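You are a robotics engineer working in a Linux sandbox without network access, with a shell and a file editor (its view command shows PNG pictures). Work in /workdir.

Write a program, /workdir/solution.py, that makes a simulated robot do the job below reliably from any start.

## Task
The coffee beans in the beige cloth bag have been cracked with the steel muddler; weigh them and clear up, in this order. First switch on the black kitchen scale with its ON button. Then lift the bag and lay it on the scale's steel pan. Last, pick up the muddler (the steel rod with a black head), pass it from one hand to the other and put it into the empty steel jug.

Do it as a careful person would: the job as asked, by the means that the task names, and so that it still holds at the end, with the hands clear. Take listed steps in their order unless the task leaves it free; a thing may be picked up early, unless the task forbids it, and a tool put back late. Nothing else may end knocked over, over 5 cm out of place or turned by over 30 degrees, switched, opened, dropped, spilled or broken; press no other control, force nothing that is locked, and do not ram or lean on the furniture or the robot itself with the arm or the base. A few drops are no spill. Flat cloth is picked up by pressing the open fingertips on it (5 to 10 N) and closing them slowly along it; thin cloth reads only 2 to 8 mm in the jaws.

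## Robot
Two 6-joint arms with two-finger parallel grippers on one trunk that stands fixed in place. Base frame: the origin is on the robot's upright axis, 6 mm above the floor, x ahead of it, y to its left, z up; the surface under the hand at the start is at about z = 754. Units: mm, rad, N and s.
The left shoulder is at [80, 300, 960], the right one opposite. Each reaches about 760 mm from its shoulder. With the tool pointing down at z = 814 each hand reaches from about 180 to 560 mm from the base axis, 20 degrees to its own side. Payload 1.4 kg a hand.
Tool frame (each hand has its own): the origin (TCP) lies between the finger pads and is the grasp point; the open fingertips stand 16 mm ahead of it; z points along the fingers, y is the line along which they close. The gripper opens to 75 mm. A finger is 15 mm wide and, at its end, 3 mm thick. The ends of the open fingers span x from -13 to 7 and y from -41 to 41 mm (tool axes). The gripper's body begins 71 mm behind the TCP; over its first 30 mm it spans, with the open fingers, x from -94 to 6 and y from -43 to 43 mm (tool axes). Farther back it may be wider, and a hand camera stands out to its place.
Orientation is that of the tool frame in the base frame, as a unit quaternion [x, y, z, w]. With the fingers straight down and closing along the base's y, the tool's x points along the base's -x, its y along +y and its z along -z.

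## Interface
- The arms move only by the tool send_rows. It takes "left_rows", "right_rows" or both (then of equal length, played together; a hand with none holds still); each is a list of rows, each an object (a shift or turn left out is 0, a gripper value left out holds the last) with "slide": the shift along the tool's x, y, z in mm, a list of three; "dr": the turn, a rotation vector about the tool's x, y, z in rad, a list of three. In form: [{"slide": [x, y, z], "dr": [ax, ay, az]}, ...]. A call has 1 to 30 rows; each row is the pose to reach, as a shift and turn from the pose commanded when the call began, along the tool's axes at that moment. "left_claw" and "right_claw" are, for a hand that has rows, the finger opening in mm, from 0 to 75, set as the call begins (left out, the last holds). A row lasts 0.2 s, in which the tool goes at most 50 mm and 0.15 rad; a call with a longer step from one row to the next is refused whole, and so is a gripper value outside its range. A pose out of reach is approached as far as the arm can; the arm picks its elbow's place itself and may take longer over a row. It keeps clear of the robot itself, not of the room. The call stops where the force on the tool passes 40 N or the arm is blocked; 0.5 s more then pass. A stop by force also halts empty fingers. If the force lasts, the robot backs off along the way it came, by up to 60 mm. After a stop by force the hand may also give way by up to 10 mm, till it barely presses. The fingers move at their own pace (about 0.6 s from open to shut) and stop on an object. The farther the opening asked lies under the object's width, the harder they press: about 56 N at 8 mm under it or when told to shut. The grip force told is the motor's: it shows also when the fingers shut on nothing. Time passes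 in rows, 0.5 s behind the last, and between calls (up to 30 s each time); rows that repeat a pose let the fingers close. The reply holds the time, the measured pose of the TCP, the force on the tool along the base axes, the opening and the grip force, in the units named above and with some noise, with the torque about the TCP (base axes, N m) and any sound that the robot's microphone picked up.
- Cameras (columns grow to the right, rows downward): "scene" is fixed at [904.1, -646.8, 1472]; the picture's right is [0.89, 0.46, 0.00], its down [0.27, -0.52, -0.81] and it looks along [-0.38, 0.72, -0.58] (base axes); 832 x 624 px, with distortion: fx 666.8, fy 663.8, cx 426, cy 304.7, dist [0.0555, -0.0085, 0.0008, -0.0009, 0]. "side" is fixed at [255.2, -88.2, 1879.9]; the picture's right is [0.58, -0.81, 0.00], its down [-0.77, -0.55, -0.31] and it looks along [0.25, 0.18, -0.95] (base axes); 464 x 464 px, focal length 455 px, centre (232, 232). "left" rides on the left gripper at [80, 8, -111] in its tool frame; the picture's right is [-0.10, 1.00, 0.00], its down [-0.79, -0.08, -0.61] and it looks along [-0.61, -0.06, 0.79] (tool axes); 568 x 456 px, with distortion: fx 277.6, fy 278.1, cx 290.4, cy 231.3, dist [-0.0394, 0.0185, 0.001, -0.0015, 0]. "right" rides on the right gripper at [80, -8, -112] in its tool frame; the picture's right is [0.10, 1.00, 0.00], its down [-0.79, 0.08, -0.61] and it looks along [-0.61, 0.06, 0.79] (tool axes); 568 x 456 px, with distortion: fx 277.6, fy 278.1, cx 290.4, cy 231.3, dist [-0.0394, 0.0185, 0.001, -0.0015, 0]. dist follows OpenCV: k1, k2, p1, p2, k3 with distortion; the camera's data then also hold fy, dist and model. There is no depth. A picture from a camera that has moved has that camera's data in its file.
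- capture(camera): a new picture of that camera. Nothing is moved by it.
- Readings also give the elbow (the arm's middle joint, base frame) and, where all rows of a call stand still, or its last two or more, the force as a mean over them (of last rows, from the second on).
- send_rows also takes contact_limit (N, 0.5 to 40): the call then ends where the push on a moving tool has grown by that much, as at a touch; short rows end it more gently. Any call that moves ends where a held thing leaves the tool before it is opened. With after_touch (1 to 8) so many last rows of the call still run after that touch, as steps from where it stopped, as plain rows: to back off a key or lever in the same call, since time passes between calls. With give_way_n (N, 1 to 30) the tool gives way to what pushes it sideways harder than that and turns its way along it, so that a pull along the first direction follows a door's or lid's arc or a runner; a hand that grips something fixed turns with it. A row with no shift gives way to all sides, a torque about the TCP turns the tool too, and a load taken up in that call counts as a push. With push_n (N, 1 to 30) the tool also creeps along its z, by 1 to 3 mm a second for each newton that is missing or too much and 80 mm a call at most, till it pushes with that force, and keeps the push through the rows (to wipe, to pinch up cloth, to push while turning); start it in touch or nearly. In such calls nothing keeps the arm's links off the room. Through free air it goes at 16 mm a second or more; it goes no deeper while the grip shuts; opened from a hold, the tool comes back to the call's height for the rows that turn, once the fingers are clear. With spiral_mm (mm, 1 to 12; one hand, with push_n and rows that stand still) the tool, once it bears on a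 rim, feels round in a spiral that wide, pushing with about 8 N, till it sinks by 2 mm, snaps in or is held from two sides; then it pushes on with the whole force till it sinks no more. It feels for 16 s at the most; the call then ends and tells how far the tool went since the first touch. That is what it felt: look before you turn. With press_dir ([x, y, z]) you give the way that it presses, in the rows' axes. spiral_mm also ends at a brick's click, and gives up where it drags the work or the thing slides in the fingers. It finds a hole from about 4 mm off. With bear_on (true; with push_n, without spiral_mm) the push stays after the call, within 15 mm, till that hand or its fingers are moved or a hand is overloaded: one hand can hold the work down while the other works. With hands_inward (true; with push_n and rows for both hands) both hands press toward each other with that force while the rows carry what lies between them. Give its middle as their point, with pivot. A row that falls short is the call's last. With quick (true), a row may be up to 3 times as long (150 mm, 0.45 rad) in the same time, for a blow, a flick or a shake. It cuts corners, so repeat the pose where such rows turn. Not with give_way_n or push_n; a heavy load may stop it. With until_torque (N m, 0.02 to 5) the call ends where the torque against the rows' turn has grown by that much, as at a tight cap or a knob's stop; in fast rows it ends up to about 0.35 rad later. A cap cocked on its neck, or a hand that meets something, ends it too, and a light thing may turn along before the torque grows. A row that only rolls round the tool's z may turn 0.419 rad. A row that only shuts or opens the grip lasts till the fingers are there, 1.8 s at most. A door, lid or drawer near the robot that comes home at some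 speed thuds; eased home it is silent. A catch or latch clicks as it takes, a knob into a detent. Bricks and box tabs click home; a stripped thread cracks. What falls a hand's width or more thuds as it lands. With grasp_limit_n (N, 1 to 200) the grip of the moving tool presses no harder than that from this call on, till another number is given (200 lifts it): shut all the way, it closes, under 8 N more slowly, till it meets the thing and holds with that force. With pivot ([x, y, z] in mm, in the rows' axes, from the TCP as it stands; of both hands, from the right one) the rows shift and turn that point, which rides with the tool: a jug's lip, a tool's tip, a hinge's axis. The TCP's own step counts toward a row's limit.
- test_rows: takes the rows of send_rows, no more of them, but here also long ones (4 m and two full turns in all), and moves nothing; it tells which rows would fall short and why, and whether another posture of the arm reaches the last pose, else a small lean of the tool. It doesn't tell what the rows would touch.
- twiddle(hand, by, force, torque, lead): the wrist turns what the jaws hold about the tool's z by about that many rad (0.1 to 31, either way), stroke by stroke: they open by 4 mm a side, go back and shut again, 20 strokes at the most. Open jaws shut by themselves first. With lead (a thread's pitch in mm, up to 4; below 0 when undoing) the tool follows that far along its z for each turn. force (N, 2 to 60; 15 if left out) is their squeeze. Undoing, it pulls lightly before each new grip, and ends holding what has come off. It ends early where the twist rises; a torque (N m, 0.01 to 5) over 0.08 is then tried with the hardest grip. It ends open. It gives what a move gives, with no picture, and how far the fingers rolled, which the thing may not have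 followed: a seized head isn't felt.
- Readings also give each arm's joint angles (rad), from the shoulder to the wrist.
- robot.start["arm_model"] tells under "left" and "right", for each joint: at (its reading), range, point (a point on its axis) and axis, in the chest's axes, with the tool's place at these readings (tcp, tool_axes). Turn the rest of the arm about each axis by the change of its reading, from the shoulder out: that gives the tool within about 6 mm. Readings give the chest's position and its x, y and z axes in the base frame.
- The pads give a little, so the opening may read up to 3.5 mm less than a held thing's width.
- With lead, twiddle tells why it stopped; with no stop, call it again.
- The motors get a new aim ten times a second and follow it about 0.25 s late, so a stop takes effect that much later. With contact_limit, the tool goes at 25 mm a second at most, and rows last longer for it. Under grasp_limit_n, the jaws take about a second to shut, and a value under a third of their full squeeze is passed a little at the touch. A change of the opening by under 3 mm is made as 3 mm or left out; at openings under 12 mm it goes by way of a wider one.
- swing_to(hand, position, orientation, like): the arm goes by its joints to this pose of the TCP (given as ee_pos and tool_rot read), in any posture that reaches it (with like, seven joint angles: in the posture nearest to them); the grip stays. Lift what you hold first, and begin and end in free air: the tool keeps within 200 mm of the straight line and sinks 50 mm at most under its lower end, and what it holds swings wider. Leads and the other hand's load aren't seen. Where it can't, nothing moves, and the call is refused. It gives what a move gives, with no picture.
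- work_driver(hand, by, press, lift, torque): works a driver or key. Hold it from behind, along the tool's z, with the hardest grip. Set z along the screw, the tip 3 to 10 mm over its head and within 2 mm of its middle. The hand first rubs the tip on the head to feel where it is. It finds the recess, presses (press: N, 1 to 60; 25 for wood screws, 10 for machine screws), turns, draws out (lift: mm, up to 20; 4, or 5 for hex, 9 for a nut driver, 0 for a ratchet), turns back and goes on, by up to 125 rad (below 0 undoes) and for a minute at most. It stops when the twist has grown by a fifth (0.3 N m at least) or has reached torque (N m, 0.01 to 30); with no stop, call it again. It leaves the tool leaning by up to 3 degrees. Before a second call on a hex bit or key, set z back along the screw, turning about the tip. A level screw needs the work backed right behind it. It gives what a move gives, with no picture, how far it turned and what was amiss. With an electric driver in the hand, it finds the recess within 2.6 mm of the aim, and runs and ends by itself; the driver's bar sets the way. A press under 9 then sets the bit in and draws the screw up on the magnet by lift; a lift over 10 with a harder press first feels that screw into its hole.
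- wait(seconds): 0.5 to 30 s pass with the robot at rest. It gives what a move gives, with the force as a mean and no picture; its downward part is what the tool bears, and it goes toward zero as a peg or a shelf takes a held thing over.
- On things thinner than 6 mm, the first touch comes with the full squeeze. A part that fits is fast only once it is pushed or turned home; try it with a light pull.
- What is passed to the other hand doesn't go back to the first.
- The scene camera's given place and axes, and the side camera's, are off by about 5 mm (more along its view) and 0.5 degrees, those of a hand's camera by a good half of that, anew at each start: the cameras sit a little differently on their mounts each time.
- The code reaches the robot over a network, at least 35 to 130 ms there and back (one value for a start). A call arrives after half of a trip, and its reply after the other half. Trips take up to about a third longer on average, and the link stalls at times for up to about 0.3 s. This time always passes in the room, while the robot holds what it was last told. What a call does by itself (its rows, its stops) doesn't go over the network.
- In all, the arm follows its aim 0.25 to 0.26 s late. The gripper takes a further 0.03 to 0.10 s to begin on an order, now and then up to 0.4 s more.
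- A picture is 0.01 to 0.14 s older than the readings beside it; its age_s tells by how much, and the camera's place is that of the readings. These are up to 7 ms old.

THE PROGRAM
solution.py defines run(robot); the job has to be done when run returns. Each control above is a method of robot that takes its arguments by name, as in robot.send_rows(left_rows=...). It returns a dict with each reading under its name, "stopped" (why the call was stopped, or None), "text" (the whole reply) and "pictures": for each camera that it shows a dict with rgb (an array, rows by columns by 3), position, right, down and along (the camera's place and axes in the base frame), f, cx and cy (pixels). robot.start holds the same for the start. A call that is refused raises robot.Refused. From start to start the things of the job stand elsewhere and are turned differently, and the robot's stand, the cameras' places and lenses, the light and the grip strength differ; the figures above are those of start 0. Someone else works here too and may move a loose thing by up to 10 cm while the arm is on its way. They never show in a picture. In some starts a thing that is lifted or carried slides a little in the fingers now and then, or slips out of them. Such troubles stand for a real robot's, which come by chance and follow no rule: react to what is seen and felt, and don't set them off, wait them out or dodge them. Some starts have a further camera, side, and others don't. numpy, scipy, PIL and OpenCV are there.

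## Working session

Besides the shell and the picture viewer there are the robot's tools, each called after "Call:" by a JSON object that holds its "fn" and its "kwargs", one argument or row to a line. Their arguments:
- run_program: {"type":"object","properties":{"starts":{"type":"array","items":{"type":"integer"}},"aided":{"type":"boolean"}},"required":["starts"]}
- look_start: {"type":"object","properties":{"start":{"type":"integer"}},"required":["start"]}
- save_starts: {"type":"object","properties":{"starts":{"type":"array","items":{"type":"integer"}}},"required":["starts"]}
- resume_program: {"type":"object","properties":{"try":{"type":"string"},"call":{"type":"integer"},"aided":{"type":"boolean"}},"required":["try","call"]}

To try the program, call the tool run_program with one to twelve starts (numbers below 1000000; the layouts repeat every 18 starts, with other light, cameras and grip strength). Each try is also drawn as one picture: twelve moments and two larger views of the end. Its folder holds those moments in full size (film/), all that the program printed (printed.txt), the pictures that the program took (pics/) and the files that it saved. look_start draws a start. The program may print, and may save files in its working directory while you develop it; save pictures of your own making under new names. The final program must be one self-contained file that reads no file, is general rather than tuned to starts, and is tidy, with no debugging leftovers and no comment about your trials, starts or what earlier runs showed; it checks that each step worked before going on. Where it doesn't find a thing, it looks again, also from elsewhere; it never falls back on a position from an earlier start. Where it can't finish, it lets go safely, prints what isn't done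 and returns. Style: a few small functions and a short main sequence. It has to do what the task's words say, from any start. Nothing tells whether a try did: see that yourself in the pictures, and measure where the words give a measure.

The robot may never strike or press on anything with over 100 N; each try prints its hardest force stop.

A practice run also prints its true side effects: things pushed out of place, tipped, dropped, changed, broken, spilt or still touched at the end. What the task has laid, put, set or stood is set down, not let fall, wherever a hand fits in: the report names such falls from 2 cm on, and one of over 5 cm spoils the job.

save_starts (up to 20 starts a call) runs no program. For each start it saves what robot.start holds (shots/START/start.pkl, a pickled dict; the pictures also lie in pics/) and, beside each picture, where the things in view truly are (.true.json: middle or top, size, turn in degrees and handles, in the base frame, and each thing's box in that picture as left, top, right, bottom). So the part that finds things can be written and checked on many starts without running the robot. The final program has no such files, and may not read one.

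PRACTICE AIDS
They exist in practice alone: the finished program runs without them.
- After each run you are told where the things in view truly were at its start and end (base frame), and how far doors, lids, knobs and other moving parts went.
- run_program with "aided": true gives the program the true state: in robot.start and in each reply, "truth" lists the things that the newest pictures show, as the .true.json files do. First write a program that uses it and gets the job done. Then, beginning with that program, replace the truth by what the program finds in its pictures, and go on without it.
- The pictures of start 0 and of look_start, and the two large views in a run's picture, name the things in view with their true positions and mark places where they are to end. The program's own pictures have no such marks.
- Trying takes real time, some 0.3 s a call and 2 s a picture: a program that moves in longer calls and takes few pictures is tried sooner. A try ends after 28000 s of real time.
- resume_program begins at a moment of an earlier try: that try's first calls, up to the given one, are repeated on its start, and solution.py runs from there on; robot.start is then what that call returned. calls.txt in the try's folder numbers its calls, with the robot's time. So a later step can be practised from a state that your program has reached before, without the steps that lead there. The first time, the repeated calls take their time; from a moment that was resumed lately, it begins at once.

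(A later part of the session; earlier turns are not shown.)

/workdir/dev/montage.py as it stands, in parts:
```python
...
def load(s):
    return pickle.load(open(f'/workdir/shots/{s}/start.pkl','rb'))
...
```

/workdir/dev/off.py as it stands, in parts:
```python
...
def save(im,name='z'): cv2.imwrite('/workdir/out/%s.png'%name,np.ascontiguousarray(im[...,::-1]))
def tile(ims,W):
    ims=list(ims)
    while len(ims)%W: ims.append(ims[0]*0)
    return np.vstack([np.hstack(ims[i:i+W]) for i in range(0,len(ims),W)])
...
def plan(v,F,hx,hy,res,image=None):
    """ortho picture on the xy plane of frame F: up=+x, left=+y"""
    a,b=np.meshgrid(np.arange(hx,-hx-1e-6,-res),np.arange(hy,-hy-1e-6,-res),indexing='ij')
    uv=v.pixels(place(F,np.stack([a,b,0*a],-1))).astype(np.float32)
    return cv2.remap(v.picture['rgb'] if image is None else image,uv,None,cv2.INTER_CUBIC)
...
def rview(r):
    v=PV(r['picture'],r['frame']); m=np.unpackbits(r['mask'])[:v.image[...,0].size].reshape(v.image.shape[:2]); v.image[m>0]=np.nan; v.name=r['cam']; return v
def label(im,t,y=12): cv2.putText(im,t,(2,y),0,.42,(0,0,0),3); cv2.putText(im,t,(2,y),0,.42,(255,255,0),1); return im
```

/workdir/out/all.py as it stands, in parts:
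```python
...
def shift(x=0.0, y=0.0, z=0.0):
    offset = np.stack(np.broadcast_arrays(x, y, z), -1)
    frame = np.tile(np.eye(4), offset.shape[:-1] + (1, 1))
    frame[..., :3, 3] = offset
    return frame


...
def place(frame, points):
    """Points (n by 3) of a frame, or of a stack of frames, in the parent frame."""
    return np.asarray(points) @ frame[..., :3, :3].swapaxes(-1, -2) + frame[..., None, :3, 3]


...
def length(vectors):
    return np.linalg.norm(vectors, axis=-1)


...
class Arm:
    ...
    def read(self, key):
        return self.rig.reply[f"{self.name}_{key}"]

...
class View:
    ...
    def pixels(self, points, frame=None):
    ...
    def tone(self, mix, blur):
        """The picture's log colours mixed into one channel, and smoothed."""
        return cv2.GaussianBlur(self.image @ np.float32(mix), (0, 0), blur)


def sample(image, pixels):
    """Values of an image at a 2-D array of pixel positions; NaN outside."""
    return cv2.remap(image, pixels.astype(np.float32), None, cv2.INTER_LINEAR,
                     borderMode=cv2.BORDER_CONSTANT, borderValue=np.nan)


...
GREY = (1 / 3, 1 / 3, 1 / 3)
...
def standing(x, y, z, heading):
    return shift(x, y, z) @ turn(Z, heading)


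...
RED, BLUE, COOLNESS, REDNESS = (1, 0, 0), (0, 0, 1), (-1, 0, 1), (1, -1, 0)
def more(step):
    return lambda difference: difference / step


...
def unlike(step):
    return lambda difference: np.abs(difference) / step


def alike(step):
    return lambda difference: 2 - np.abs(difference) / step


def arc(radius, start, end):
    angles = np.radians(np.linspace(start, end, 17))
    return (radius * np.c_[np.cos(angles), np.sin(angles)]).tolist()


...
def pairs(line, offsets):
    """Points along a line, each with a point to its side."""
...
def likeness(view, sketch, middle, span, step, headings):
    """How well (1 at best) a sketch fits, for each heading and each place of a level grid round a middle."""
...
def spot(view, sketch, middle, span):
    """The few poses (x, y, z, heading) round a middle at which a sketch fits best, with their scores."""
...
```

```bash
cd /workdir/dev; cat p6_look.py p7_steps.py
```

```text
# ---------------------------------------------------------------- finding the things

SURE = {"scale": 0.6, "muddler": 0.7, "jug": 0.5, "bag": 0.5}  # least likeness in a close picture
SUPPORTS = {"bag": (31, 15, 0)}  # heights over the table at which a thing may lie


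def hints(rig, name, arms):
    """Where a thing may be: where it was last, where the fixed cameras suggest, where the hands' cameras do."""
    if name in rig.found:
        yield rig.found[name]
    level = rig.table + SUPPORTS.get(name, [0])[0]
    for arm in arms:
        park(arm)
    for _, pose in spot([rig.look(camera) for camera in rig.fixed], name, [500, 0, level], 850, 3):
        yield pose
    for arm in arms:
        for out, swing in zip(*grid([330, 600], [-0.7, 0.3, 1.3])):
            target = np.array([60 + out * np.cos(swing), (300 + out * np.sin(swing)) * arm.side, level])
            yield spot([look_at(arm, target[None], 520)], name, target, 450)[0][1]


def look_at(arm, points, distance=280):
    if not len(arm.rig.other(arm).load):
        park(arm.rig.other(arm))
    travel(arm, cheapest(*viewpoints(arm, points, distance))[0])
    return arm.rig.look(arm.name)


def measure(rig, view, name, hint):
    """The exact pose of a thing that a close picture shows near a hint, or None."""
    roughs = [spot([view], name, [*hint[:2], rig.table + support], 140)[0][1] for support in SUPPORTS.get(name, [0])]
    score, pose = max((pinpoint(view, name, rough) for rough in roughs), key=lambda fit: fit[0])
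    record('measure', name, view, score, pose)  # dev
    if score < SURE[name]:
        return None
    if name == "scale":
        reset_scale(rig, *pose[[0, 1, 3]])
        return rig.found["scale"] if fit_scale(rig, view) else None
    return pose


def locate(rig, name, arm=None):
    """Find a thing, and measure it with the camera of this hand or else of the nearer one."""
    arms = [arm] if arm else rig.arms.values()
    for hint in hints(rig, name, arms):
        costs = {arm: viewpoints(arm, outline(name, hint))[1].min() for arm in arms}
        if not np.isfinite(min(costs.values())):
            continue
        view = look_at(min(costs, key=costs.get), outline(name, hint))
        pose = measure(rig, view, name, hint)
        if pose is not None:
            rig.found[name], rig.explored = pose, np.vstack([rig.explored, posts(name, pose)])
            return view
    raise Trouble(f"the {name} is not to be seen")


def calibrate(arm):
    """Learn how an arm's readings are off, by looking at the scale from very different postures."""
    rig, used, good = arm.rig, [], 0
    park(rig.other(arm))
    while good < 4:
        if len(used) == 9:
            raise Trouble(f"the {arm.name} camera does not make out the scale")
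        (joints,), cost = viewpoints(arm, posts("scale", rig.found["scale"])[:, :3], 330)
        novelty = np.min([length(joints - before) for before in used], 0) if used else 0
        used.append(joints[np.nanargmin(cost - 2 * np.minimum(novelty, 1.5))])
        travel(arm, used[-1])
        good += fit_scale(rig, rig.look(arm.name))


def approach(arm, name, plan):
    """Bring the hand to the first stage of a plan for a thing. Returns all its stages."""
    rig = arm.rig
    stages = cheapest(*plan(arm, standing(*rig.found[name])))
    travel(arm, stages[0])
    for camera in [arm.name, *rig.fixed]: record('hover', name, rig.look(camera), 0, rig.found[name])  # dev
    return stages


# ---------------------------------------------------------------- the scale

def get_bearings(rig):
    locate(rig, "scale")
    for arm in rig.arms.values():
        calibrate(arm)
        park(arm)
    for camera in rig.fixed:
        fit_scale(rig, rig.look(camera))
    for name in ("jug", "muddler", "bag"):
        locate(rig, name)


def display_lit(rig, view):
    x, y = np.meshgrid(np.arange(-116, -100), np.arange(-20, 21))
    points = place(standing(*rig.found["scale"]), np.stack([x, y, 0 * x + 18], -1))
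    field, digits = np.nanpercentile(sample(view.tone(GREY, 0.5), view.pixels(points)), [50, 97])
    note('display', digits - field)
    return digits - field > 0.15


def button_plans(arm, scale):
    button = where(scale @ shift(*ON_BUTTON) @ shift(z=PAN_HEIGHT))
    aside, dip, roll = grid(np.linspace(-0.9, 0.9, 7), np.linspace(0.9, 2.3, 15), np.linspace(-1.5, 1.5, 7))
    tools = by_fingertips(shift(*button) @ pointing(bearing(arm, button) + aside, dip, roll))
    cost = 3 * (dip - 1.45)**2 + 0.2 * aside**2 + 0.1 * roll**2
    return weigh_plans(arm, [shift(z=up) @ tools for up in (110, 30, 4, 0)], cost, ignore=["scale"],
                       balls=slice(4, None))


def switch_on(rig):
    """Press ON, a little harder each time, till the display is lit."""
    arm = min(rig.arms.values(), key=lambda arm: button_plans(arm, standing(*rig.found["scale"]))[1].min())
    arm.grip(0)
    while not display_lit(rig, locate(rig, "scale", arm)):
        if rig.presses == len(PRESSES):
            raise Trouble("the display stays dark")
        stages = approach(arm, "scale", button_plans)
        rig.presses += 1
        descend(arm, stages, PRESSES[rig.presses - 1])
        record('press', 'scale', rig.look(arm.name), 0, rig.found['scale'])  # dev
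        note('tip', place(np.linalg.inv(standing(*rig.found['scale']) @ shift(*ON_BUTTON) @ shift(z=24)) @ arm.tool(), [[0, 0, 16]]))
        rise(arm, stages)


PRESSES = (7, 14, 22, 30)


# ---------------------------------------------------------------- the bag

BAG_PINCH, BAG_MIDDLE = np.array([-8, 10, 17]), np.array([-3, 18, 0])
BAG_BALLS = np.array([(x, y, 20, 30) for x, y in ((-50, 0), (40, 0), (0, -40), (10, 100), (-35, 130), (-75, 125))])


def pinch_plans(arm, bag):
    middle = where(bag @ shift(*BAG_PINCH))
    short, aside, dip = grid(np.arange(0, 60, 3), np.linspace(-0.6, 0.6, 9), np.radians(np.arange(26, 75, 2)))
    ahead = shift(*middle) @ turn(Z, bearing(arm, middle))
    stages = [by_fingertips(ahead @ shift(-short - back, 0, up) @ pointing(aside, dip))
              for up, back in ((150, 40), (90, 15), (45, 0), (10, 0), (-5, 0))]
    cost = (short / 25)**2 + aside**2 + 4 * (dip - 1.1)**2
    return weigh_plans(arm, stages, cost, room=15, balls=slice(8, None))


def laying_plans(arm, scale):
    dip = -np.arcsin(np.linalg.inv(arm.held)[Z, Z])
    spin, tilt = grid(np.radians(np.arange(0, 360, 5)), np.radians(np.arange(0, 45, 3)))
    middle = where(arm.held @ shift(*BAG_MIDDLE))
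    level = scale @ shift(z=PAN_HEIGHT + 1) @ turn(Z, spin) @ shift(*-BAG_MIDDLE) @ np.linalg.inv(arm.held)
    tools = level @ shift(*FINGERTIP) @ turn(Y, tilt) @ shift(*-FINGERTIP)
    return weigh_plans(arm, [shift(z=up) @ tools for up in (140, 80, 30, 0)], (tilt / 0.3)**2, room=12, ignore=["scale"])


def comes_along(arm, stages):
    """Rise through the stages, and tell whether something rises with the fingertips."""
    rise(arm, stages[1:])
    low = arm.rig.look(arm.name)
    rise(arm, stages[:1])
    high = arm.rig.look(arm.name)
    record('low', 'bag', low, 0, [0]); record('high', 'bag', high, 0, [0])  # dev


def off_pan(rig):
    return length((where(standing(*rig.found["bag"]) @ shift(*BAG_MIDDLE)) - rig.found["scale"][:3])[:2])


def weigh_bag(rig):
    locate(rig, "bag")
    if off_pan(rig) < 25:
        return
    arm = min(rig.arms.values(), key=lambda arm: reach(arm, rig.found["bag"]))
    arm.grip(75)
    stages = approach(arm, "bag", pinch_plans)
    descend(arm, stages, 9)
    arm.grip(0)
    note('pinch', place(np.linalg.inv(standing(*rig.found['bag'])) @ arm.tool(), [FINGERTIP]), arm.read('finger_gap'))
    bag = rig.found.pop("bag")
    bag[Z] = place(arm.tool(), [FINGERTIP])[0, Z] - BAG_PINCH[Z]
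    arm.hold(standing(*bag), BAG_BALLS)
    comes_along(arm, stages)
    for camera in rig.fixed: record('lifted', 'bag', rig.look(camera), 0, bag)  # dev
    stages = approach(arm, "scale", laying_plans)
    descend(arm, stages, 4)
    laid = arm.tool() @ arm.held
    arm.release(35, 70)
    comes_along(arm, stages)
    rig.found["bag"] = np.r_[where(laid), np.arctan2(laid[Y, X], laid[X, X])]
    display_lit(rig, locate(rig, "bag", arm))
    note('off pan', off_pan(rig))
    if off_pan(rig) > 25:
        raise Trouble("the bag lies off the middle of the pan")


# ---------------------------------------------------------------- the muddler

MUDDLER_BALLS = np.array([(x, 0, 0, 13) for x in (13, 60, 105, 150, 197)])


def picking_plans(arm, muddler):
    """Grips near the head that leave the steel end free for the other hand."""
    along, flip, dip = grid(np.arange(35, 101, 5), [0, np.pi], np.radians(np.arange(40, 121, 5)))
    grips = by_fingertips(shift(along, 0, 1) @ pointing(flip, dip))
    x, _, z = np.moveaxis(place(grips, BODY[:, :3]), -1, 0)
    free = (np.hypot(np.maximum(175 - x, 0), z - 12) - BODY[:, 3]).min(1)
    cost = ((along - 72) / 25)**2 + 2 * (dip - 1.35)**2 + (np.maximum(60 - free, 0) / 20)**2
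    stages = [muddler @ shift(z=up) @ grips for up in (120, 35, 5, 0)]
    return weigh_plans(arm, stages, cost, room=15, ignore=["muddler"], balls=slice(4, None))


def end_grip(slant):
    """The tool's frame in the muddler's, gripping the steel end at a slant to the rod."""
    return shift(172) @ turn(Y, -np.pi / 2 - slant) @ shift(z=-3)


def jug_plans(arm, jug, held=None):
    held = arm.held if held is None else held
    circle = np.radians(np.arange(0, 360, 20))
    way, lean, spin = grid(circle, np.radians([8, 14, 20]), circle)
    tools = [jug @ turn(Z, way) @ shift(out * np.tan(lean), 0, up) @ turn(Y, -np.pi / 2 - lean) @ turn(X, spin)
             @ np.linalg.inv(held) for up, out in ((165, 0), (135, 0), (95, 0), (20, 48), (8, 55))]
    return weigh_plans(arm, tools, ((lean - 0.26) / 0.15)**2, balls=slice(16))


def holds_muddler(arm):
    return len(arm.load) > 0 and 15 < arm.read("finger_gap") < 30


def pick_muddler(rig):
    locate(rig, "muddler")
    arm = min(rig.arms.values(), key=lambda arm: reach(arm, rig.found["muddler"]) - reach(arm, rig.found["jug"]))
    locate(rig, "jug", rig.other(arm))
    locate(rig, "muddler", arm)
    arm.grip(70)
    stages = approach(arm, "muddler", picking_plans)
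    descend(arm, stages, 1)
    arm.grip(0)
    arm.hold(standing(*rig.found.pop("muddler")) @ shift(z=12.5), MUDDLER_BALLS)
    note('pick', arm.held[:3], arm.read('finger_gap'))
    rise(arm, stages)
    if not holds_muddler(arm):
        raise Trouble("the muddler is not in the fingers")
    return arm


def plan_meeting(giver, taker, backs):
    """The giver's posture for the hand-over, and the taker's grip in the muddler's frame."""
    rig, jug = giver.rig, standing(*giver.rig.found["jug"])
    slant = min(np.radians([15, 30, 45, 60]),
                key=lambda slant: jug_plans(taker, jug, np.linalg.inv(end_grip(slant)))[1].min() + slant)
    x, y, up, heading, dip, roll = grid([300, 370, 440, 510], [-140, -70, 0, 70, 140], [130, 180, 230],
                                        np.linspace(-0.4, 1.8, 7) * taker.side, np.linspace(-0.2, 1.3, 6),
                                        np.linspace(-1.5, 1.5, 7))
    offers = shift(x, y, rig.table + up) @ pointing(heading, dip, roll)
    rods = offers @ giver.held
    cost = 2 * (1 - rods[:, Z, X]) + up / 150 + (length((where(offers) - rig.explored.mean(0)[:3])[:, :2]) / 200)**2
    (offering,), cost = weigh_plans(giver, [offers], cost, room=40, ignore=["arm"])
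    index, spin = grid(np.argsort(cost)[:1500], np.radians([-130, -110, -90, -70, -50, 50, 70, 90, 110, 130]))
    grips = turn(X, spin) @ end_grip(slant)
    taking, cost = weigh_plans(taker, [rods[index] @ grips @ back for back in backs],
                               cost[index] + 3 * np.cos(spin)**2, room=35, ignore=["arm"])
    best = np.argsort(cost)[:1500]
    (given, radii), (taken, others) = giver.balls(offering[index[best]], 60), taker.balls(taking[-1, best], 60)
    apart = length(given[:, :, None] - taken[:, None]) - radii[:, None] - others
    apart = np.delete(apart, 16 + np.arange(len(giver.load)), 1).min((1, 2))
    cost = np.nan_to_num(cost[best] + (np.maximum(20 - apart, 0) / 10)**2, nan=np.inf, posinf=np.inf)
    if not np.isfinite(cost.min()):
        raise Trouble("the hands cannot meet")
    choice = best[np.argmin(cost)]
    note('meet', slant, spin[choice], cost.min(), apart[np.argmin(cost)], where(offers[index[choice]]), rods[index[choice], 2, 0])
    return offering[index[choice]], grips[choice]


def hand_over(giver):
    rig, taker, backs = giver.rig, giver.rig.other(giver), shift(z=[-90, -45, 0])
    offering, grip = plan_meeting(giver, taker, backs)
    park(taker)
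    travel(giver, offering)
    giver.settle(offering)
    taker.grip(62)
    stages = taker.solve(giver.tool() @ giver.held @ grip @ backs)
    travel(taker, stages[0])
    taker.settle(stages[0])
    for camera in [taker.name, giver.name, *rig.fixed]: record('offer', 'muddler', rig.look(camera), 0, giver.tool() @ giver.held)  # dev
    taker.follow(*stages[1:], pace=0.3)
    taker.settle(stages[-1])
    taker.grip(0)
    taker.hold(giver.tool() @ giver.held, MUDDLER_BALLS)
    note('take', taker.held[:3], taker.read('finger_gap'))
    if not holds_muddler(taker):
        taker.release(62)
        rise(taker, stages)
        raise Trouble("the other hand missed the muddler")
    giver.release(60)
    rig.taker = taker
    back_off(giver, 60)
    park(giver)


def back_off(arm, distance):
    """Draw the open hand back along its fingers, as far of the way as the arm can."""
    way = arm.solve(arm.tool() @ shift(z=-np.linspace(0, distance, 9)[1:]))
    way = way[np.isfinite(way).all(1)]
    if len(way) < 8: note('back off short', len(way))  # dev
    arm.follow(arm.command, *way)


def put_away(rig):
    arm = next((arm for arm in rig.arms.values() if holds_muddler(arm)), None) or pick_muddler(rig)
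    if arm is not rig.taker:
        hand_over(arm)
    arm = rig.taker
    stages = approach(arm, "jug", jug_plans)
    record('over', 'muddler', rig.look(arm.name), 0, arm.tool() @ arm.held)  # dev
    descend(arm, stages, 3)
    record('bottom', 'muddler', rig.look(arm.name), 0, arm.tool() @ arm.held)  # dev
    arm.follow(arm.joints(), pace=0.3)
    arm.release(65)
    back_off(arm, 80)
    rig.found['standing'] = rig.found['jug']
    locate(rig, "jug", arm)


POSTS['standing'] = [(0, 0, 85, 205)]


# ---------------------------------------------------------------- the job

def run(robot):
    rig = Rig(robot)
    try:
        get_bearings(rig)
        rig.origin = rig.found['muddler'] + np.r_[105 * np.cos(rig.found['muddler'][3]), 105 * np.sin(rig.found['muddler'][3]), 0, 0]
        for step in (switch_on, weigh_bag, put_away):
            try:
                step(rig)
            except Trouble as trouble:
                print(step.__name__, trouble)
                for camera in [*rig.arms, *rig.fixed]: rig.look(camera)
                if any(len(arm.load) for arm in rig.arms.values()): return
    except Trouble as trouble:
        print(trouble)
    for arm in rig.arms.values():
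        park(arm)
```

```bash
cd /workdir/dev; cat x6.py off.py ev2.py mkdata.py mock.py ev.py calls.py
```

```text
# oracle for data collection
_seen = {}
def true_pose(rig, name):
    T = rig.robot.truth; z = rig.table
    if name == 'jug':
        j = T['steel milk jug']; a = np.radians(j['yaw']); return np.r_[np.array(j['centre'][:2]) - 19 * np.array([np.cos(a), np.sin(a)]), z, a]
    a = rig.found['scale'][3]
    if name == 'muddler': return np.r_[np.array(T['steel muddler']['centre'][:2]) - 105 * np.array([np.cos(a), np.sin(a)]), z, a]
    c = T['cloth bag']['centre']; return np.r_[np.array(c[:2]) + 32 * np.array([np.sin(a), -np.cos(a)]), z + 31, a]
_locate = locate
def locate(rig, name, arm=None):
    if name == 'scale': return _locate(rig, name, arm)
    arms = [arm] if arm else list(rig.arms.values()); near = lambda p: min(arms, key=lambda arm: reach(arm, p))
    if not _seen:
        _seen['views'] = [rig.look(c) for c in rig.fixed]
        for v in _seen['views']: record('fixed', '', v, 0, [0])
        for a in arms:
            for out, swing in zip(*grid([330, 600], [-0.7, 0.3, 1.3])):
                target = np.array([60 + out * np.cos(swing), (300 + out * np.sin(swing)) * a.side, rig.table])
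                record('survey', '', look_at(a, target[None], 520), 0, target)
    if name not in _seen:
        _seen[name] = 1
        for _, p in [(s, p) for s, p in spot(_seen['views'], name, [500, 0, rig.table + 31 * (name == 'bag')], 850, 8) if name != 'bag' and length((p - true_pose(rig, name))[:2]) > 220 and reach(near(p), p) < 850][:2]:
            try: record('false', name, look_at(near(p), outline(name, p)), 0, p)
            except Trouble: pass
    laid = name == 'bag' and 'bag' in rig.found and off_pan(rig) < 150
    hint = rig.found[name] if laid else true_pose(rig, name) + np.r_[np.random.normal(0, 8, 2), 0, 0]
    view = look_at(near(hint), outline(name, hint)); pose = measure(rig, view, name, hint)
    if not laid: rig.found[name] = pose if pose is not None and length((pose - true_pose(rig, name))[:2]) < 15 else true_pose(rig, name)
    rig.explored = np.vstack([rig.explored, posts(name, rig.found[name])])
    return view
"""offline helpers: load the program parts, replay logs"""
import pickle,glob,time,sys,os
src=''.join(open(f).read() for f in sorted(glob.glob('/workdir/dev/p[0-9]_*.py')))
def note(*a): 
    if VERBOSE: print(*[np.round(x,2) if not isinstance(x,str) else x for x in a])
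VERBOSE=True
exec(compile(src,'/workdir/out/all.py','exec')); open('/workdir/out/all.py','w').write(src)
np.set_printoptions(precision=2,suppress=True,linewidth=170)
class Fake:
    def __init__(s,start): s.start=start
def things(d): return {t['name']:t for t in d['truth']}
def true_scale(T):
    d=np.array(T['cloth bag']['centre'])-T['steel muddler']['centre']
    return np.r_[T['scale pan']['top'],np.arctan2(d[1],d[0])-np.arctan2(254+240,394-125)]
def save(im,name='z'): cv2.imwrite('/workdir/out/%s.png'%name,np.ascontiguousarray(im[...,::-1]))
def tile(ims,W):
    ims=list(ims)
    while len(ims)%W: ims.append(ims[0]*0)
    return np.vstack([np.hstack(ims[i:i+W]) for i in range(0,len(ims),W)])
class PV(View):
    """view with a fixed frame"""
    def __init__(s,picture,frame): s.picture=picture; s.f=frame; s.image=np.log(picture['rgb'].astype(np.float32)+12); s.arm=None
    def frame(s,errors=None): return s.f
def plan(v,F,hx,hy,res,image=None):
    """ortho picture on the xy plane of frame F: up=+x, left=+y"""
    a,b=np.meshgrid(np.arange(hx,-hx-1e-6,-res),np.arange(hy,-hy-1e-6,-res),indexing='ij')
    uv=v.pixels(place(F,np.stack([a,b,0*a],-1))).astype(np.float32)
    return cv2.remap(v.picture['rgb'] if image is None else image,uv,None,cv2.INTER_CUBIC)
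def rule(im,res,step,col=(0,255,0)):
    h,w=im.shape[:2]; o=im.copy()
    for k in range(-20,21):
        cv2.line(o,(0,int(h//2+k*step/res)),(w,int(h//2+k*step/res)),col if k else (255,0,0),1); cv2.line(o,(int(w//2+k*step/res),0),(int(w//2+k*step/res),h),col if k else (255,0,0),1)
    return cv2.addWeighted(im,.6,o,.4,0)
def true_poses(T):
    S=true_scale(T); z=S[2]-24; F=standing(*S); j=T['steel milk jug']; a=np.radians(j['yaw'])
    return {'scale':np.r_[S[:2],z,S[3]],'muddler':np.r_[np.array(T['steel muddler']['centre'][:2])-105*F[:2,0],z,S[3]],'jug':np.r_[np.array(j['centre'][:2])-19*np.array([np.cos(a),np.sin(a)]),z,a],'bag':np.r_[place(F,[[364,222,0]])[0][:2],z+31,S[3]]}
def shot(s):
    import json; T={}
    for f in glob.glob(f'/workdir/shots/{s}/pics/*.true.json'):
        for t in json.load(open(f))['things']: T.setdefault(t['name'],t)
    return pickle.load(open(f'/workdir/shots/{s}/start.pkl','rb')),T
def perr(p,t): return np.hypot(*(p-t)[:2]),np.degrees((p[3]-t[3]+np.pi)%(2*np.pi)-np.pi)
def record(*a): pass
def records(pattern):
    for f in sorted(glob.glob('/workdir/runs/%s/log.pkl'%pattern)):
        c=f.replace('log.pkl','rec.pkl')
        if not os.path.exists(c): pickle.dump(pickle.load(open(f,'rb'))[1],open(c,'wb'))
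        for r in pickle.load(open(c,'rb')): r['run']=f.split('/')[-2]; yield r
def rview(r):
    v=PV(r['picture'],r['frame']); m=np.unpackbits(r['mask'])[:v.image[...,0].size].reshape(v.image.shape[:2]); v.image[m>0]=np.nan; v.name=r['cam']; return v
def label(im,t,y=12): cv2.putText(im,t,(2,y),0,.42,(0,0,0),3); cv2.putText(im,t,(2,y),0,.42,(255,255,0),1); return im
"""ev2.py name tags [sketch] : true / false scores of a sketch on the labelled views"""
import off
from off import *
from multiprocessing import Pool
cv2.setNumThreads(1)
name=sys.argv[1]; tags=sys.argv[2].split(','); SK=SKETCHES[sys.argv[3] if len(sys.argv)>3 else name]; base={'crumpled':'bag','filled':'jug'}.get(name,name)
D=[r for f in sorted(glob.glob('/workdir/out/data*.pkl')) for r in pickle.load(open(f,'rb')) if name in r['P'] and r['tag'] in tags and r['name'] in(base,'') and r['run'][:2]!='14']
def one(i):
    r=D[i]; v=rview(r); t=r['P'][name]; z=t[2]
    m,s={'fixed':([500,0],850),'survey':(r['pose'],450),'false':(r['pose'],140)}.get(r['tag'],(t+[21,-13,0,0],140))
    b=spot(v,SK,[m[0],m[1],z],s); hit=lambda p:perr(p,t)[0]<(35 if base=='bag' else 20) and(base=='jug' or abs(perr(p,t)[1])<30)
    T=[x for x in b if hit(x[1])]; F=[x for x in b if not hit(x[1]) and not(T and T[0][0]>x[0] and perr(x[1],t)[0]<(220 if name=='muddler' else 100))]; parts=None
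    if T and r['tag']=='measure':
        off.PARTS=[]; likeness(v,SK,T[0][1][:3],0,1.5,T[0][1][3:]); parts=[p.item() for p in off.PARTS]; del off.PARTS
    return T[0] if T else(0,None),F[0] if F else(0,None),parts
t0=time.time()
with Pool(2) as p: R=p.map(one,range(len(D)))
q=lambda x:' '.join('%d'%(100*v) for v in x); ims=[]
for tag in tags:
    for cam in(['left','right'],['scene'],['side']):
        I=[i for i,r in enumerate(D) if r['tag']==tag and r['cam'] in cam]
        if not I: continue
        T=[R[i][0][0] for i in I]
        if tag=='survey': T=[max(R[i][0][0] for i in I if D[i]['run']==run) for run in {D[i]['run'] for i in I}]
        print(tag,cam[0],len(I),'| true low',q(sorted(T)[:8]) if tag!='false' else '','med',q([np.median(T)]),'| false high',q(sorted([R[i][1][0] for i in I])[::-1][:6]))
M=[i for i in range(len(D)) if R[i][2]]
if M:
    E=np.array([np.r_[place(np.linalg.inv(standing(*D[i]['P'][name])),[R[i][0][1][:3]])[0][:2],perr(R[i][0][1],D[i]['P'][name])[1]] for i in M])
    print('err mean',E.mean(0),'sd',E.std(0),'max',abs(E).max(0),'parts mean',q(np.mean([R[i][2] for i in M],0)),'min',q(np.min([R[i][2] for i in M],0)),'%ds'%(time.time()-t0))
C={'muddler':(105,0,14,135),'jug':(0,0,111,90),'bag':(0,30,12,140),'scale':(-30,0,24,140)}[base]
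def crop(i,p,t): return label(plan(rview(D[i]),standing(*p)@shift(*C[:3]),C[3],C[3],C[3]/95),'%s %s%s %d'%(D[i]['run'],D[i]['tag'][0],D[i]['cam'][:2],100*t))
L=sorted([i for i in range(len(D)) if D[i]['tag']==tags[0]],key=lambda i:R[i][0][0])[:8]; H=sorted(range(len(D)),key=lambda i:-R[i][1][0])[:8]
save(tile([crop(i,D[i]['P'][name],R[i][0][0]) for i in L]+[crop(i,R[i][1][1],R[i][1][0]) for i in H if R[i][1][0]],8))
"""labelled views -> out/data.pkl"""
from off import *
D=[]
for f in sorted(glob.glob('/workdir/runs/%s/log.pkl'%sys.argv[1])):
    log,recs=pickle.load(open(f,'rb')); run=f.split('/')[-2]; T0=shot(int(run.split('start')[1])%18)[1]; P0=true_poses(T0); last=None
    for r in recs:
        if r['tag'] not in('measure','false','survey','fixed','hover','low','high'): continue
        T=dict(T0,**r['truth']); P=dict(P0); moved=lambda n:length(np.array(T[n]['centre'])-T0[n]['centre'])>6
        if moved('steel muddler'):
            del P['muddler']
            if length((T['steel muddler']['centre']-P['jug'][:3])[:2])<40 and T['steel muddler']['centre'][2]<P['jug'][2]+125: P['filled']=P.pop('jug')
        if moved('cloth bag'):
            del P['bag']; t=T['cloth bag']
            if t['centre'][2]<P0['scale'][2]+55 and all(h is None or 'muddler' not in P for h in r['held'].values()):
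                a,b=[np.array(x['corners'])[:,:2]@[1,1j] for x in(T0['cloth bag'],t)]; h=P0['bag'][3]+np.angle(((b-b.mean())*np.conj(a-a.mean())).sum())
                P['crumpled']=np.r_[np.array(t['centre'][:2])+32*np.array([np.sin(h),-np.cos(h)]),t['centre'][2]-14,h]; P.pop('scale')
        D.append(dict({k:r[k] for k in('tag','name','cam','picture','frame','mask','pose','table','call')},run=run[1:3]+'_'+run[9:],P=P,rod=T['steel muddler']['centre']))
pickle.dump(D,open('/workdir/out/%s.pkl'%sys.argv[2],'wb')); print(len(D))
"""kinematic dry run of the whole program: mock.py first last [verbose] [jitter mm]"""
import off
from off import *
from multiprocessing import Pool
import copy
cv2.setNumThreads(1)
class Mock:
    class Refused(Exception): pass
    def __init__(s,d): s.start=d; s.state={k:v for k,v in d.items() if k!='pictures'}; s.rows=0; s.gap=0
    def send_rows(s,**k):
        s.state=dict(s.state)
        for n in SIDES:
            if n+'_rows' not in k: continue
            T=frame_of(s.state[n+'_ee_pos'],Rotation.from_quat(s.state[n+'_tool_rot']).as_matrix()); P=np.eye(4)
            for r in k[n+'_rows']:
                N=nudge(np.r_[r['slide'],r['dr']]); D=np.linalg.inv(P)@N; P=N; s.rows+=1
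                assert length(where(D))<=50 and Rotation.from_matrix(D[:3,:3]).magnitude()<=.15,'step'
            T=T@N; s.state[n+'_ee_pos']=where(T); s.state[n+'_tool_rot']=Rotation.from_matrix(T[:3,:3]).as_quat()
            if n+'_claw' in k: s.state[n+'_finger_gap']=max(k[n+'_claw'],s.gap)
        return dict(s.state,stopped=None)
class V:
    def __init__(s,n): s.name=n
def one(s):
    d,T=shot(s%36); P=true_poses(T); m=Mock(d); out=[]; rng=np.random.default_rng(s); costs=[]
    if JIT: 
        n=rng.choice(list(P)); a=rng.uniform(0,7); P[n][:2]+=JIT*np.array([np.cos(a),np.sin(a)]); out.append(n+' %d'%np.degrees(a))
    def note(*a):
        if a[0]=='plan': costs.append(a[1])
        if VERB or a[0] in('travel','meet','back off short'): out.append(' '.join(str(np.round(x,1)) if not isinstance(x,str) else x for x in a))
    def locate(rig,name,arm=None):
        if name=='scale': rig.errors[SLOTS['scale']]=P['scale']+[0,0,24,0]
        if name=='muddler' and rig.presses: m.gap=22
        pose=rig.found.get(name,P[name]); arms=[arm] if arm else rig.arms.values()
        v=off.look_at(min(arms,key=lambda a:off.reach(a,pose)),off.outline(name,pose)); rig.found[name]=pose.copy(); rig.explored=np.vstack([rig.explored,off.posts(name,pose)]); return v
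    off.note=note; off.record=lambda *a:None; off.locate=locate; off.fit_scale=lambda *a:True; off.Rig.look=lambda r,n:V(n); off.display_lit=lambda rig,v:rig.presses>0
    off.print=lambda *a:out.append('!! '+' '.join(map(str,a)))
    for k,v in PATCH.items(): setattr(off,k,v)
    t=time.time(); off.run(m)
    return '%2d %ds rows %d costs %s '%(s,time.time()-t,m.rows,np.round(costs,1))+('\n' if VERB else '; ').join(out)
PATCH={}
VERB=len(sys.argv)>3 and sys.argv[3]=='1'; JIT=float(sys.argv[4]) if len(sys.argv)>4 else 0
with Pool(2) as p:
    for l in p.imap(one,range(int(sys.argv[1]),int(sys.argv[2]))): print(l,flush=True)
"""ev.py run -> when things moved (truth), with tool places"""
import sys,pickle,glob,numpy as np
for f in sorted(glob.glob('/workdir/runs/%s/log.pkl'%sys.argv[1])):
    log=pickle.load(open(f,'rb'))[0]; last={}; R=None; print(f.split('/')[-2])
    for i,(k,a,d) in enumerate(log):
        if 'left_ee_pos' in d: R=d
        if d.get('stopped'): print(' ',i,d['stopped'][:70])
        if 'sound' in d.get('text','') : print(' ',i,[l for l in d['text'].split('\n') if 'sound' in l])
        for t in d.get('truth',[]):
            if 'centre' not in t or t['name'] in('drawstring','carton cap'): continue
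            c=np.array(t['centre']); p=last.get(t['name'])
            if p and np.linalg.norm(c-p[1])>5: print('  %d-%d t=%.0f %s %s->%s'%(p[0],i,R['clock'],t['name'],p[1].astype(int),c.astype(int)))
            last[t['name']]=(i,c)
"""calls.py run a b thing -> calls with readings and truth;  pictures of the listed extra calls"""
import sys,pickle,glob,numpy as np,cv2
log=pickle.load(open(sorted(glob.glob('/workdir/runs/%s/log.pkl'%sys.argv[1]))[-1],'rb'))[0]; r=lambda x:np.round(x).astype(int).tolist()
for i in range(int(sys.argv[2]),int(sys.argv[3])):
    k,a,d=log[i]; t=[t for t in d.get('truth',[]) if sys.argv[4] in t['name']]; t=(r(t[0]['centre']),t[0].get('tilt',t[0].get('top_z'))) if t else ''
    if k=='send_rows':
        n='left' if 'left_rows' in a else 'right'; print(i,'%.1f'%d['clock'],n[0],len(a[n+'_rows']),a.get(n+'_claw',''),r(d[n+'_ee_pos']),'F',r(d[n+'_ft_force']),'gap',d['left_finger_gap'],d['right_finger_gap'],'grip',r(d[n+'_grip_force']),*t)
    else: print(i,a.get('camera',k),*t)
ims=[cv2.resize(list(log[int(i)][2]['pictures'].values())[0]['rgb'],(520,416),interpolation=cv2.INTER_AREA) for i in sys.argv[5:]]
if ims:
    while len(ims)%3: ims.append(ims[0]*0)
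    cv2.imwrite('/workdir/out/z.png',np.vstack([np.hstack(ims[i:i+3]) for i in range(0,len(ims),3)])[...,::-1])
```

View /workdir/start0/pics/000_scene.png

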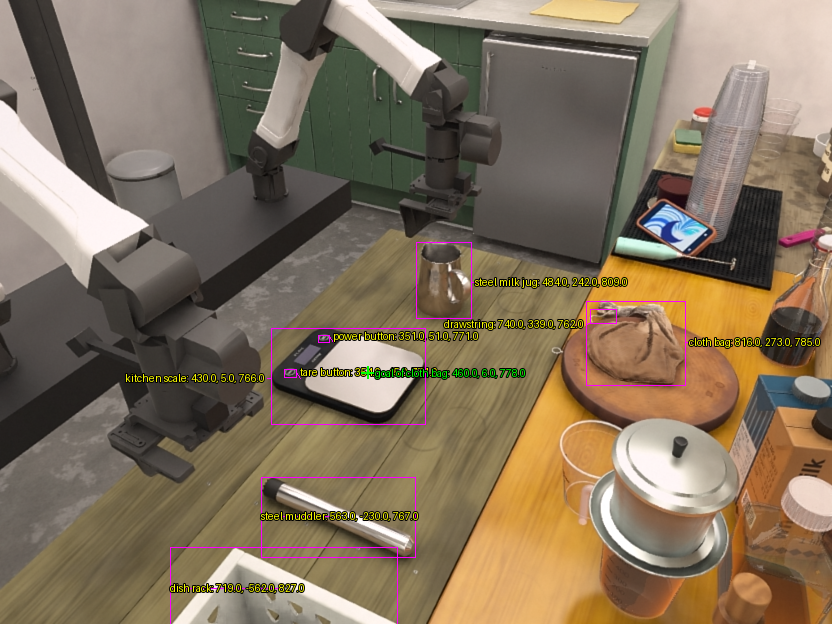

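```bash
cd /workdir/dev; export OMP_NUM_THREADS=1; ls -la ../out/*.pkl; time python3 ev2.py bag measure,fixed
```

```text
-rw-r--r-- 1 agent agent   1081386 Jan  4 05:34 ../out/D.pkl
-rw-r--r-- 1 agent agent 767335807 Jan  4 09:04 ../out/data.pkl
-rw-r--r-- 1 agent agent      1267 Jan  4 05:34 ../out/hyper.pkl
measure left 32 | true low 71 71 72 72 73 75 76 76 med 79 | false high 40 36 36 35 35 35
fixed scene 16 | true low 53 66 72 75 75 76 77 77 med 77 | false high 47 47 46 46 46 46
fixed side 16 | true low 72 73 73 74 74 76 78 78 med 79 | false high 51 49 48 45 44 44
err mean [-2.98 -5.09  0.79] sd [2.74 2.69 0.54] max [ 7.61 10.    1.53] parts mean 92 77 78 75 89 min 69 72 49 56 59 20s
real	0m21.410s
user	0m36.241s
sys	0m4.560s
```

View /workdir/out/z.png

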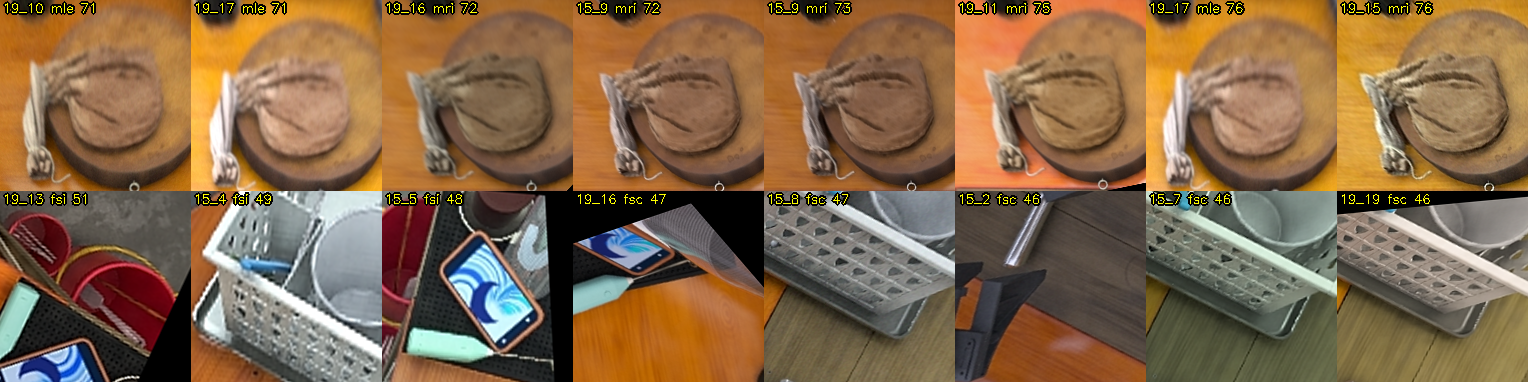

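```bash
cd /workdir/dev; export OMP_NUM_THREADS=1; cat > g1.py <<'E'
from off import *
name=sys.argv[1]; tags=sys.argv[2].split(',')
D=[r for f in sorted(glob.glob('/workdir/out/data*.pkl')) for r in pickle.load(open(f,'rb')) if name in r['P'] and r['tag'] in tags and r['name']==sys.argv[3]]
print(len(D))
C={'crumpled':(0,30,12,150),'filled':(0,0,111,150)}[name]
save(tile([label(plan(rview(r),standing(*r['P'][name])@shift(*C[:3]),C[3],C[3],C[3]/125),r['run']+r['cam']) for r in D[:24]],6))
E
python3 g1.py crumpled measure bag
```

```text
18
```

View /workdir/out/z.png

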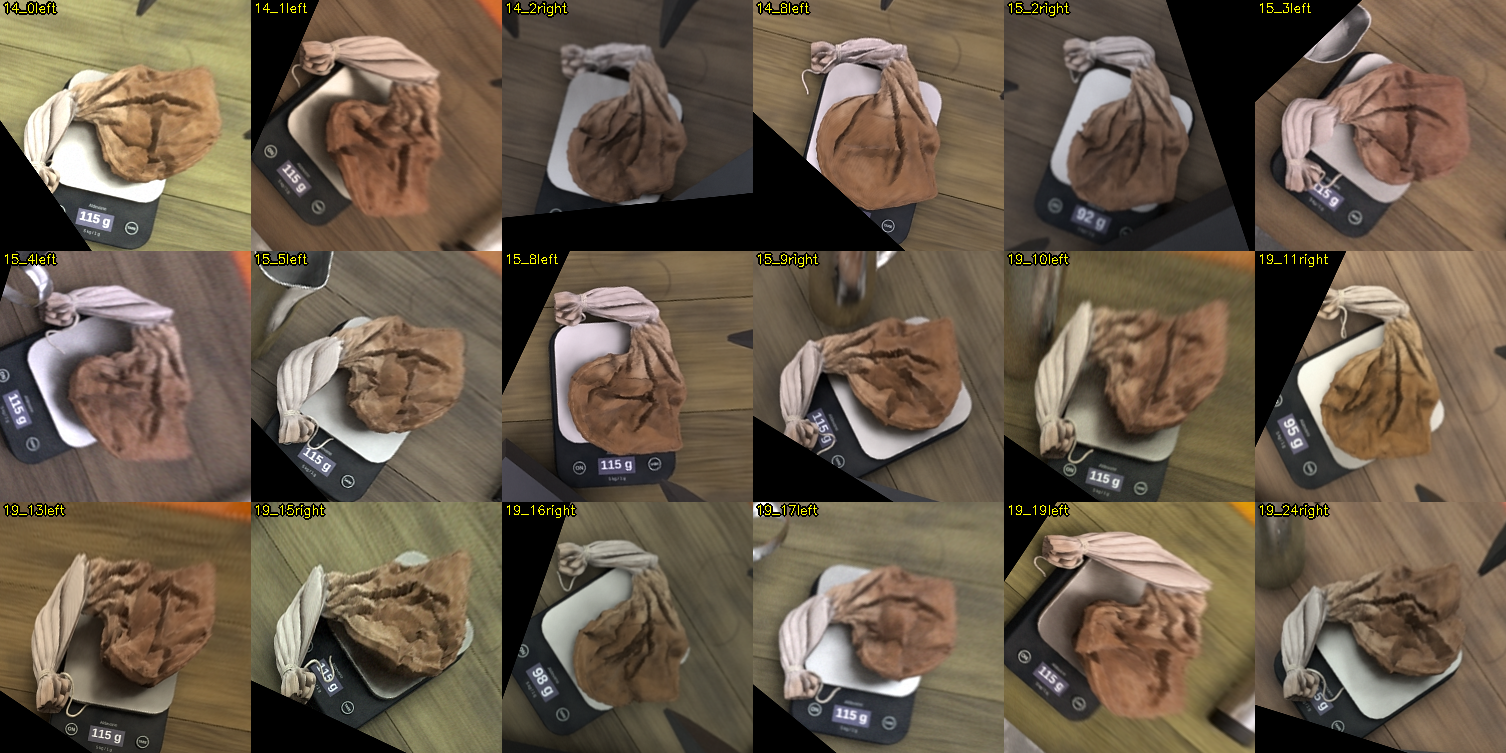

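```bash
cd /workdir/dev; export OMP_NUM_THREADS=1; cat > g2.py <<'E'
from off import *
D=[r for f in sorted(glob.glob('/workdir/out/data*.pkl')) for r in pickle.load(open(f,'rb'))]
def chroma(r,n):
    v=rview(r); t=r['P'][n]; c=place(standing(*t),[[0,32 if n=='crumpled' else 0,15]])[0]
    a,b=np.meshgrid(np.arange(-20,21,2.),np.arange(-20,21,2.)); px=v.pixels(c+np.stack([a,b,0*a],-1))
    return [np.nanmedian(sample(v.tone(m,.5),px)) for m in((1,-1,0),(0,1,-1),GREY)]
for run in sorted({r['run'] for r in D}):
    o=run
    for cams in(('left','right'),('scene',),('side',)):
        A=[r for r in D if r['run']==run and r['cam'] in cams and 'bag' in r['P'] and(r['name']=='bag' and r['tag']=='measure' or r['tag']=='fixed')]
        B=[r for r in D if r['run']==run and r['cam'] in cams and 'crumpled' in r['P'] and(r['name']=='bag' and r['tag']=='measure' or r['tag']=='hover' and cams[0][0]=='s')]
        if A and B: o+=' | %s %s %s'%(cams[0],np.array(chroma(A[-1],'bag')),np.array(chroma(B[0],'crumpled')))
    print(o)
E
python3 g2.py 2>/dev/null
```

```text
14_0 | left [0.23 0.32 5.11] [0.24 0.32 4.97]
14_1 | left [0.36 0.28 4.8 ] [0.36 0.27 4.4 ]
14_2 | left [0.23 0.15 4.82] [0.22 0.14 4.22]
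14_8 | left [0.3  0.24 4.87] [0.31 0.26 4.72]
15_2 | left [0.23 0.15 4.72] [0.22 0.14 4.41] | scene [0.27 0.19 4.7 ] [0.26 0.18 4.48] | side [0.23 0.33 4.99] [0.22 0.3  4.78]
15_3 | left [0.32 0.15 4.79] [0.3  0.15 4.78] | scene [0.28 0.19 4.81] [ 0.04 -0.    4.26] | side [0.36 0.23 4.83] [0.34 0.2  4.68]
15_4 | left [0.27 0.11 4.91] [0.26 0.11 4.64] | scene [0.24 0.23 4.84] [0.2  0.18 4.7 ] | side [0.22 0.29 4.84] [0.2  0.23 4.61]
15_5 | left [0.22 0.23 4.92] [0.22 0.22 4.69] | scene [0.27 0.39 4.86] [0.28 0.36 4.55] | side [0.23 0.31 4.85] [0.22 0.26 4.68]
15_6 | scene [0.17 0.22 4.71] [0.16 0.2  4.47] | side [0.29 0.28 4.72] [0.29 0.26 4.46]
15_7
15_8 | left [0.3  0.25 4.82] [0.29 0.23 4.59] | scene [0.27 0.29 4.79] [0.23 0.24 4.59] | side [0.26 0.31 4.73] [0.24 0.26 4.38]
15_9 | left [0.3  0.24 4.68] [0.31 0.27 4.5 ] | scene [0.27 0.17 4.64] [-0.02 -0.12  5.33] | side [0.21 0.27 4.64] [0.19 0.25 4.45]
19_10 | left [0.28 0.27 4.9 ] [0.26 0.25 4.68] | scene [0.35 0.21 4.71] [0.3  0.17 4.67] | side [0.34 0.34 4.84] [0.3  0.31 4.54]
19_11 | left [0.25 0.38 4.86] [0.28 0.4  4.55] | scene [0.33 0.32 4.83] [0.3  0.28 4.78] | side [0.32 0.31 4.96] [0.33 0.28 4.7 ]
19_13 | left [0.3  0.3  4.93] [0.3  0.29 4.44] | scene [0.3  0.36 4.78] [0.27 0.32 4.54] | side [0.36 0.3  4.74] [0.33 0.27 4.53]
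19_15 | left [0.18 0.29 4.86] [0.16 0.27 4.89] | scene [0.3  0.35 4.87] [0.29 0.32 4.76] | side [0.29 0.32 4.88] [0.3  0.3  4.66]
19_16 | left [0.2  0.27 4.73] [0.2  0.28 4.35] | scene [0.32 0.41 4.55] [0.3  0.37 4.4 ] | side [0.2  0.32 4.68] [0.19 0.28 4.41]
19_17 | left [0.26 0.2  5.  ] [0.26 0.19 4.54] | scene [0.23 0.17 4.86] [0.19 0.11 4.66] | side [0.32 0.24 4.85] [0.3  0.18 4.66]
19_19 | left [0.33 0.28 4.81] [0.34 0.28 4.53] | scene [0.37 0.33 4.81] [0.3  0.27 4.77] | side [0.41 0.3  4.81] [0.39 0.27 4.5 ]
19_24 | left [0.21 0.23 4.85] [0.22 0.24 4.47] | scene [0.35 0.35 4.72] [0.34 0.34 4.49] | side [0.27 0.27 4.87] [0.28 0.24 4.55]
```

```bash
cd /workdir/dev; export OMP_NUM_THREADS=1; cat > ev3.py <<'E'
"""crumpled-bag sketch"""
import off
from off import *
from multiprocessing import Pool
cv2.setNumThreads(1)
exec(open('sk.py').read())
D=[r for f in sorted(glob.glob('/workdir/out/data*.pkl')) for r in pickle.load(open(f,'rb')) if 'crumpled' in r['P']]
if sys.argv[1]=='close': D=[r for r in D if r['tag']=='measure' and r['name']=='bag']
else: D=[r for r in D if r['tag']=='hover' and r['cam']==sys.argv[1] and r['name']=='muddler']
mid=lambda p:place(standing(*p),[[0,32,0]])[0][:2]
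def one(i):
    r=D[i]; v=rview(r); t=r['P']['crumpled']; m,s=(t+[21,-13,0,0],140) if sys.argv[1]=='close' else([500,0],850)
    b=spot(v,SK,[m[0],m[1],t[2]],s); hit=lambda p:length(mid(p)-mid(t))<35
    T=[x for x in b if hit(x[1])]; F=[x for x in b if not hit(x[1])]; parts=None
    if T: off.PARTS=[]; likeness(v,SK,T[0][1][:3],0,1.5,T[0][1][3:]); parts=[p.item() for p in off.PARTS]; del off.PARTS
    return T[0] if T else(0,t),F[0] if F else(0,t),parts
with Pool(2) as p: R=p.map(one,range(len(D)))
q=lambda x:' '.join('%d'%(100*v) for v in x)
print('true',q(r[0][0] for r in R)); print('fals',q(r[1][0] for r in R)); P=np.array([r[2] for r in R if r[2]]); print('parts',q(P.mean(0)),'min',q(P.min(0)))
E=np.array([place(np.linalg.inv(standing(*r[0][1])),[np.r_[mid(d['P']['crumpled']),0]])[0][:2] for r,d in zip(R,D) if r[0][0]]); print('truth centre in fit',E.mean(0),E.std(0))
def crop(d,x):
    F=standing(*x[1])@shift(0,30,12); im=plan(rview(d),F,150,150,1.2)
    for st in SK:
        for a,b in pairs(st[0],st[3]):
            for p,c in((a,(0,255,0)),(b,(0,0,255))): cv2.circle(im,(int(125-(p[1]-30)/1.2),int(125-p[0]/1.2)),1,c,-1)
    return label(im,'%s %d'%(d['run'],100*x[0]))
I=sorted(range(len(D)),key=lambda i:R[i][0][0])[:12]; J=sorted(range(len(D)),key=lambda i:-R[i][1][0])[:6]
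save(tile([crop(D[i],R[i][0]) for i in I]+[crop(D[i],R[i][1]) for i in J],6))
E
cat > sk.py <<'E'
TAIL=[(15,112),(-15,128),(-60,128)]
SK=[(arc(44,140,290),12,REDNESS,[-42],unlike(0.09)),
    ([(45,-30),(45,50)],12,REDNESS,[-45],unlike(0.09)),
    (arc(42,0,360),15,REDNESS,[60],alike(0.04)),
    (arc(42,0,360),15,COOLNESS,[60],alike(0.08)),
    (TAIL,10,BLUE,[-32],more(0.5)),
    (TAIL,10,COOLNESS,[105],more(0.25)),
    (TAIL,10,BLUE,[105],more(0.5))]
E
python3 ev3.py close
```

```text
true 95 100 81 73 93 98 100 100 100 100 100 90 100 95 95 100 100 82
fals 64 69 56 63 62 76 76 73 55 61 75 55 72 85 55 60 80 60
parts 91 95 96 96 95 99 98 min 40 56 80 75 79 89 89
truth centre in fit [-8.81 39.05] [5.57 6.12]
```

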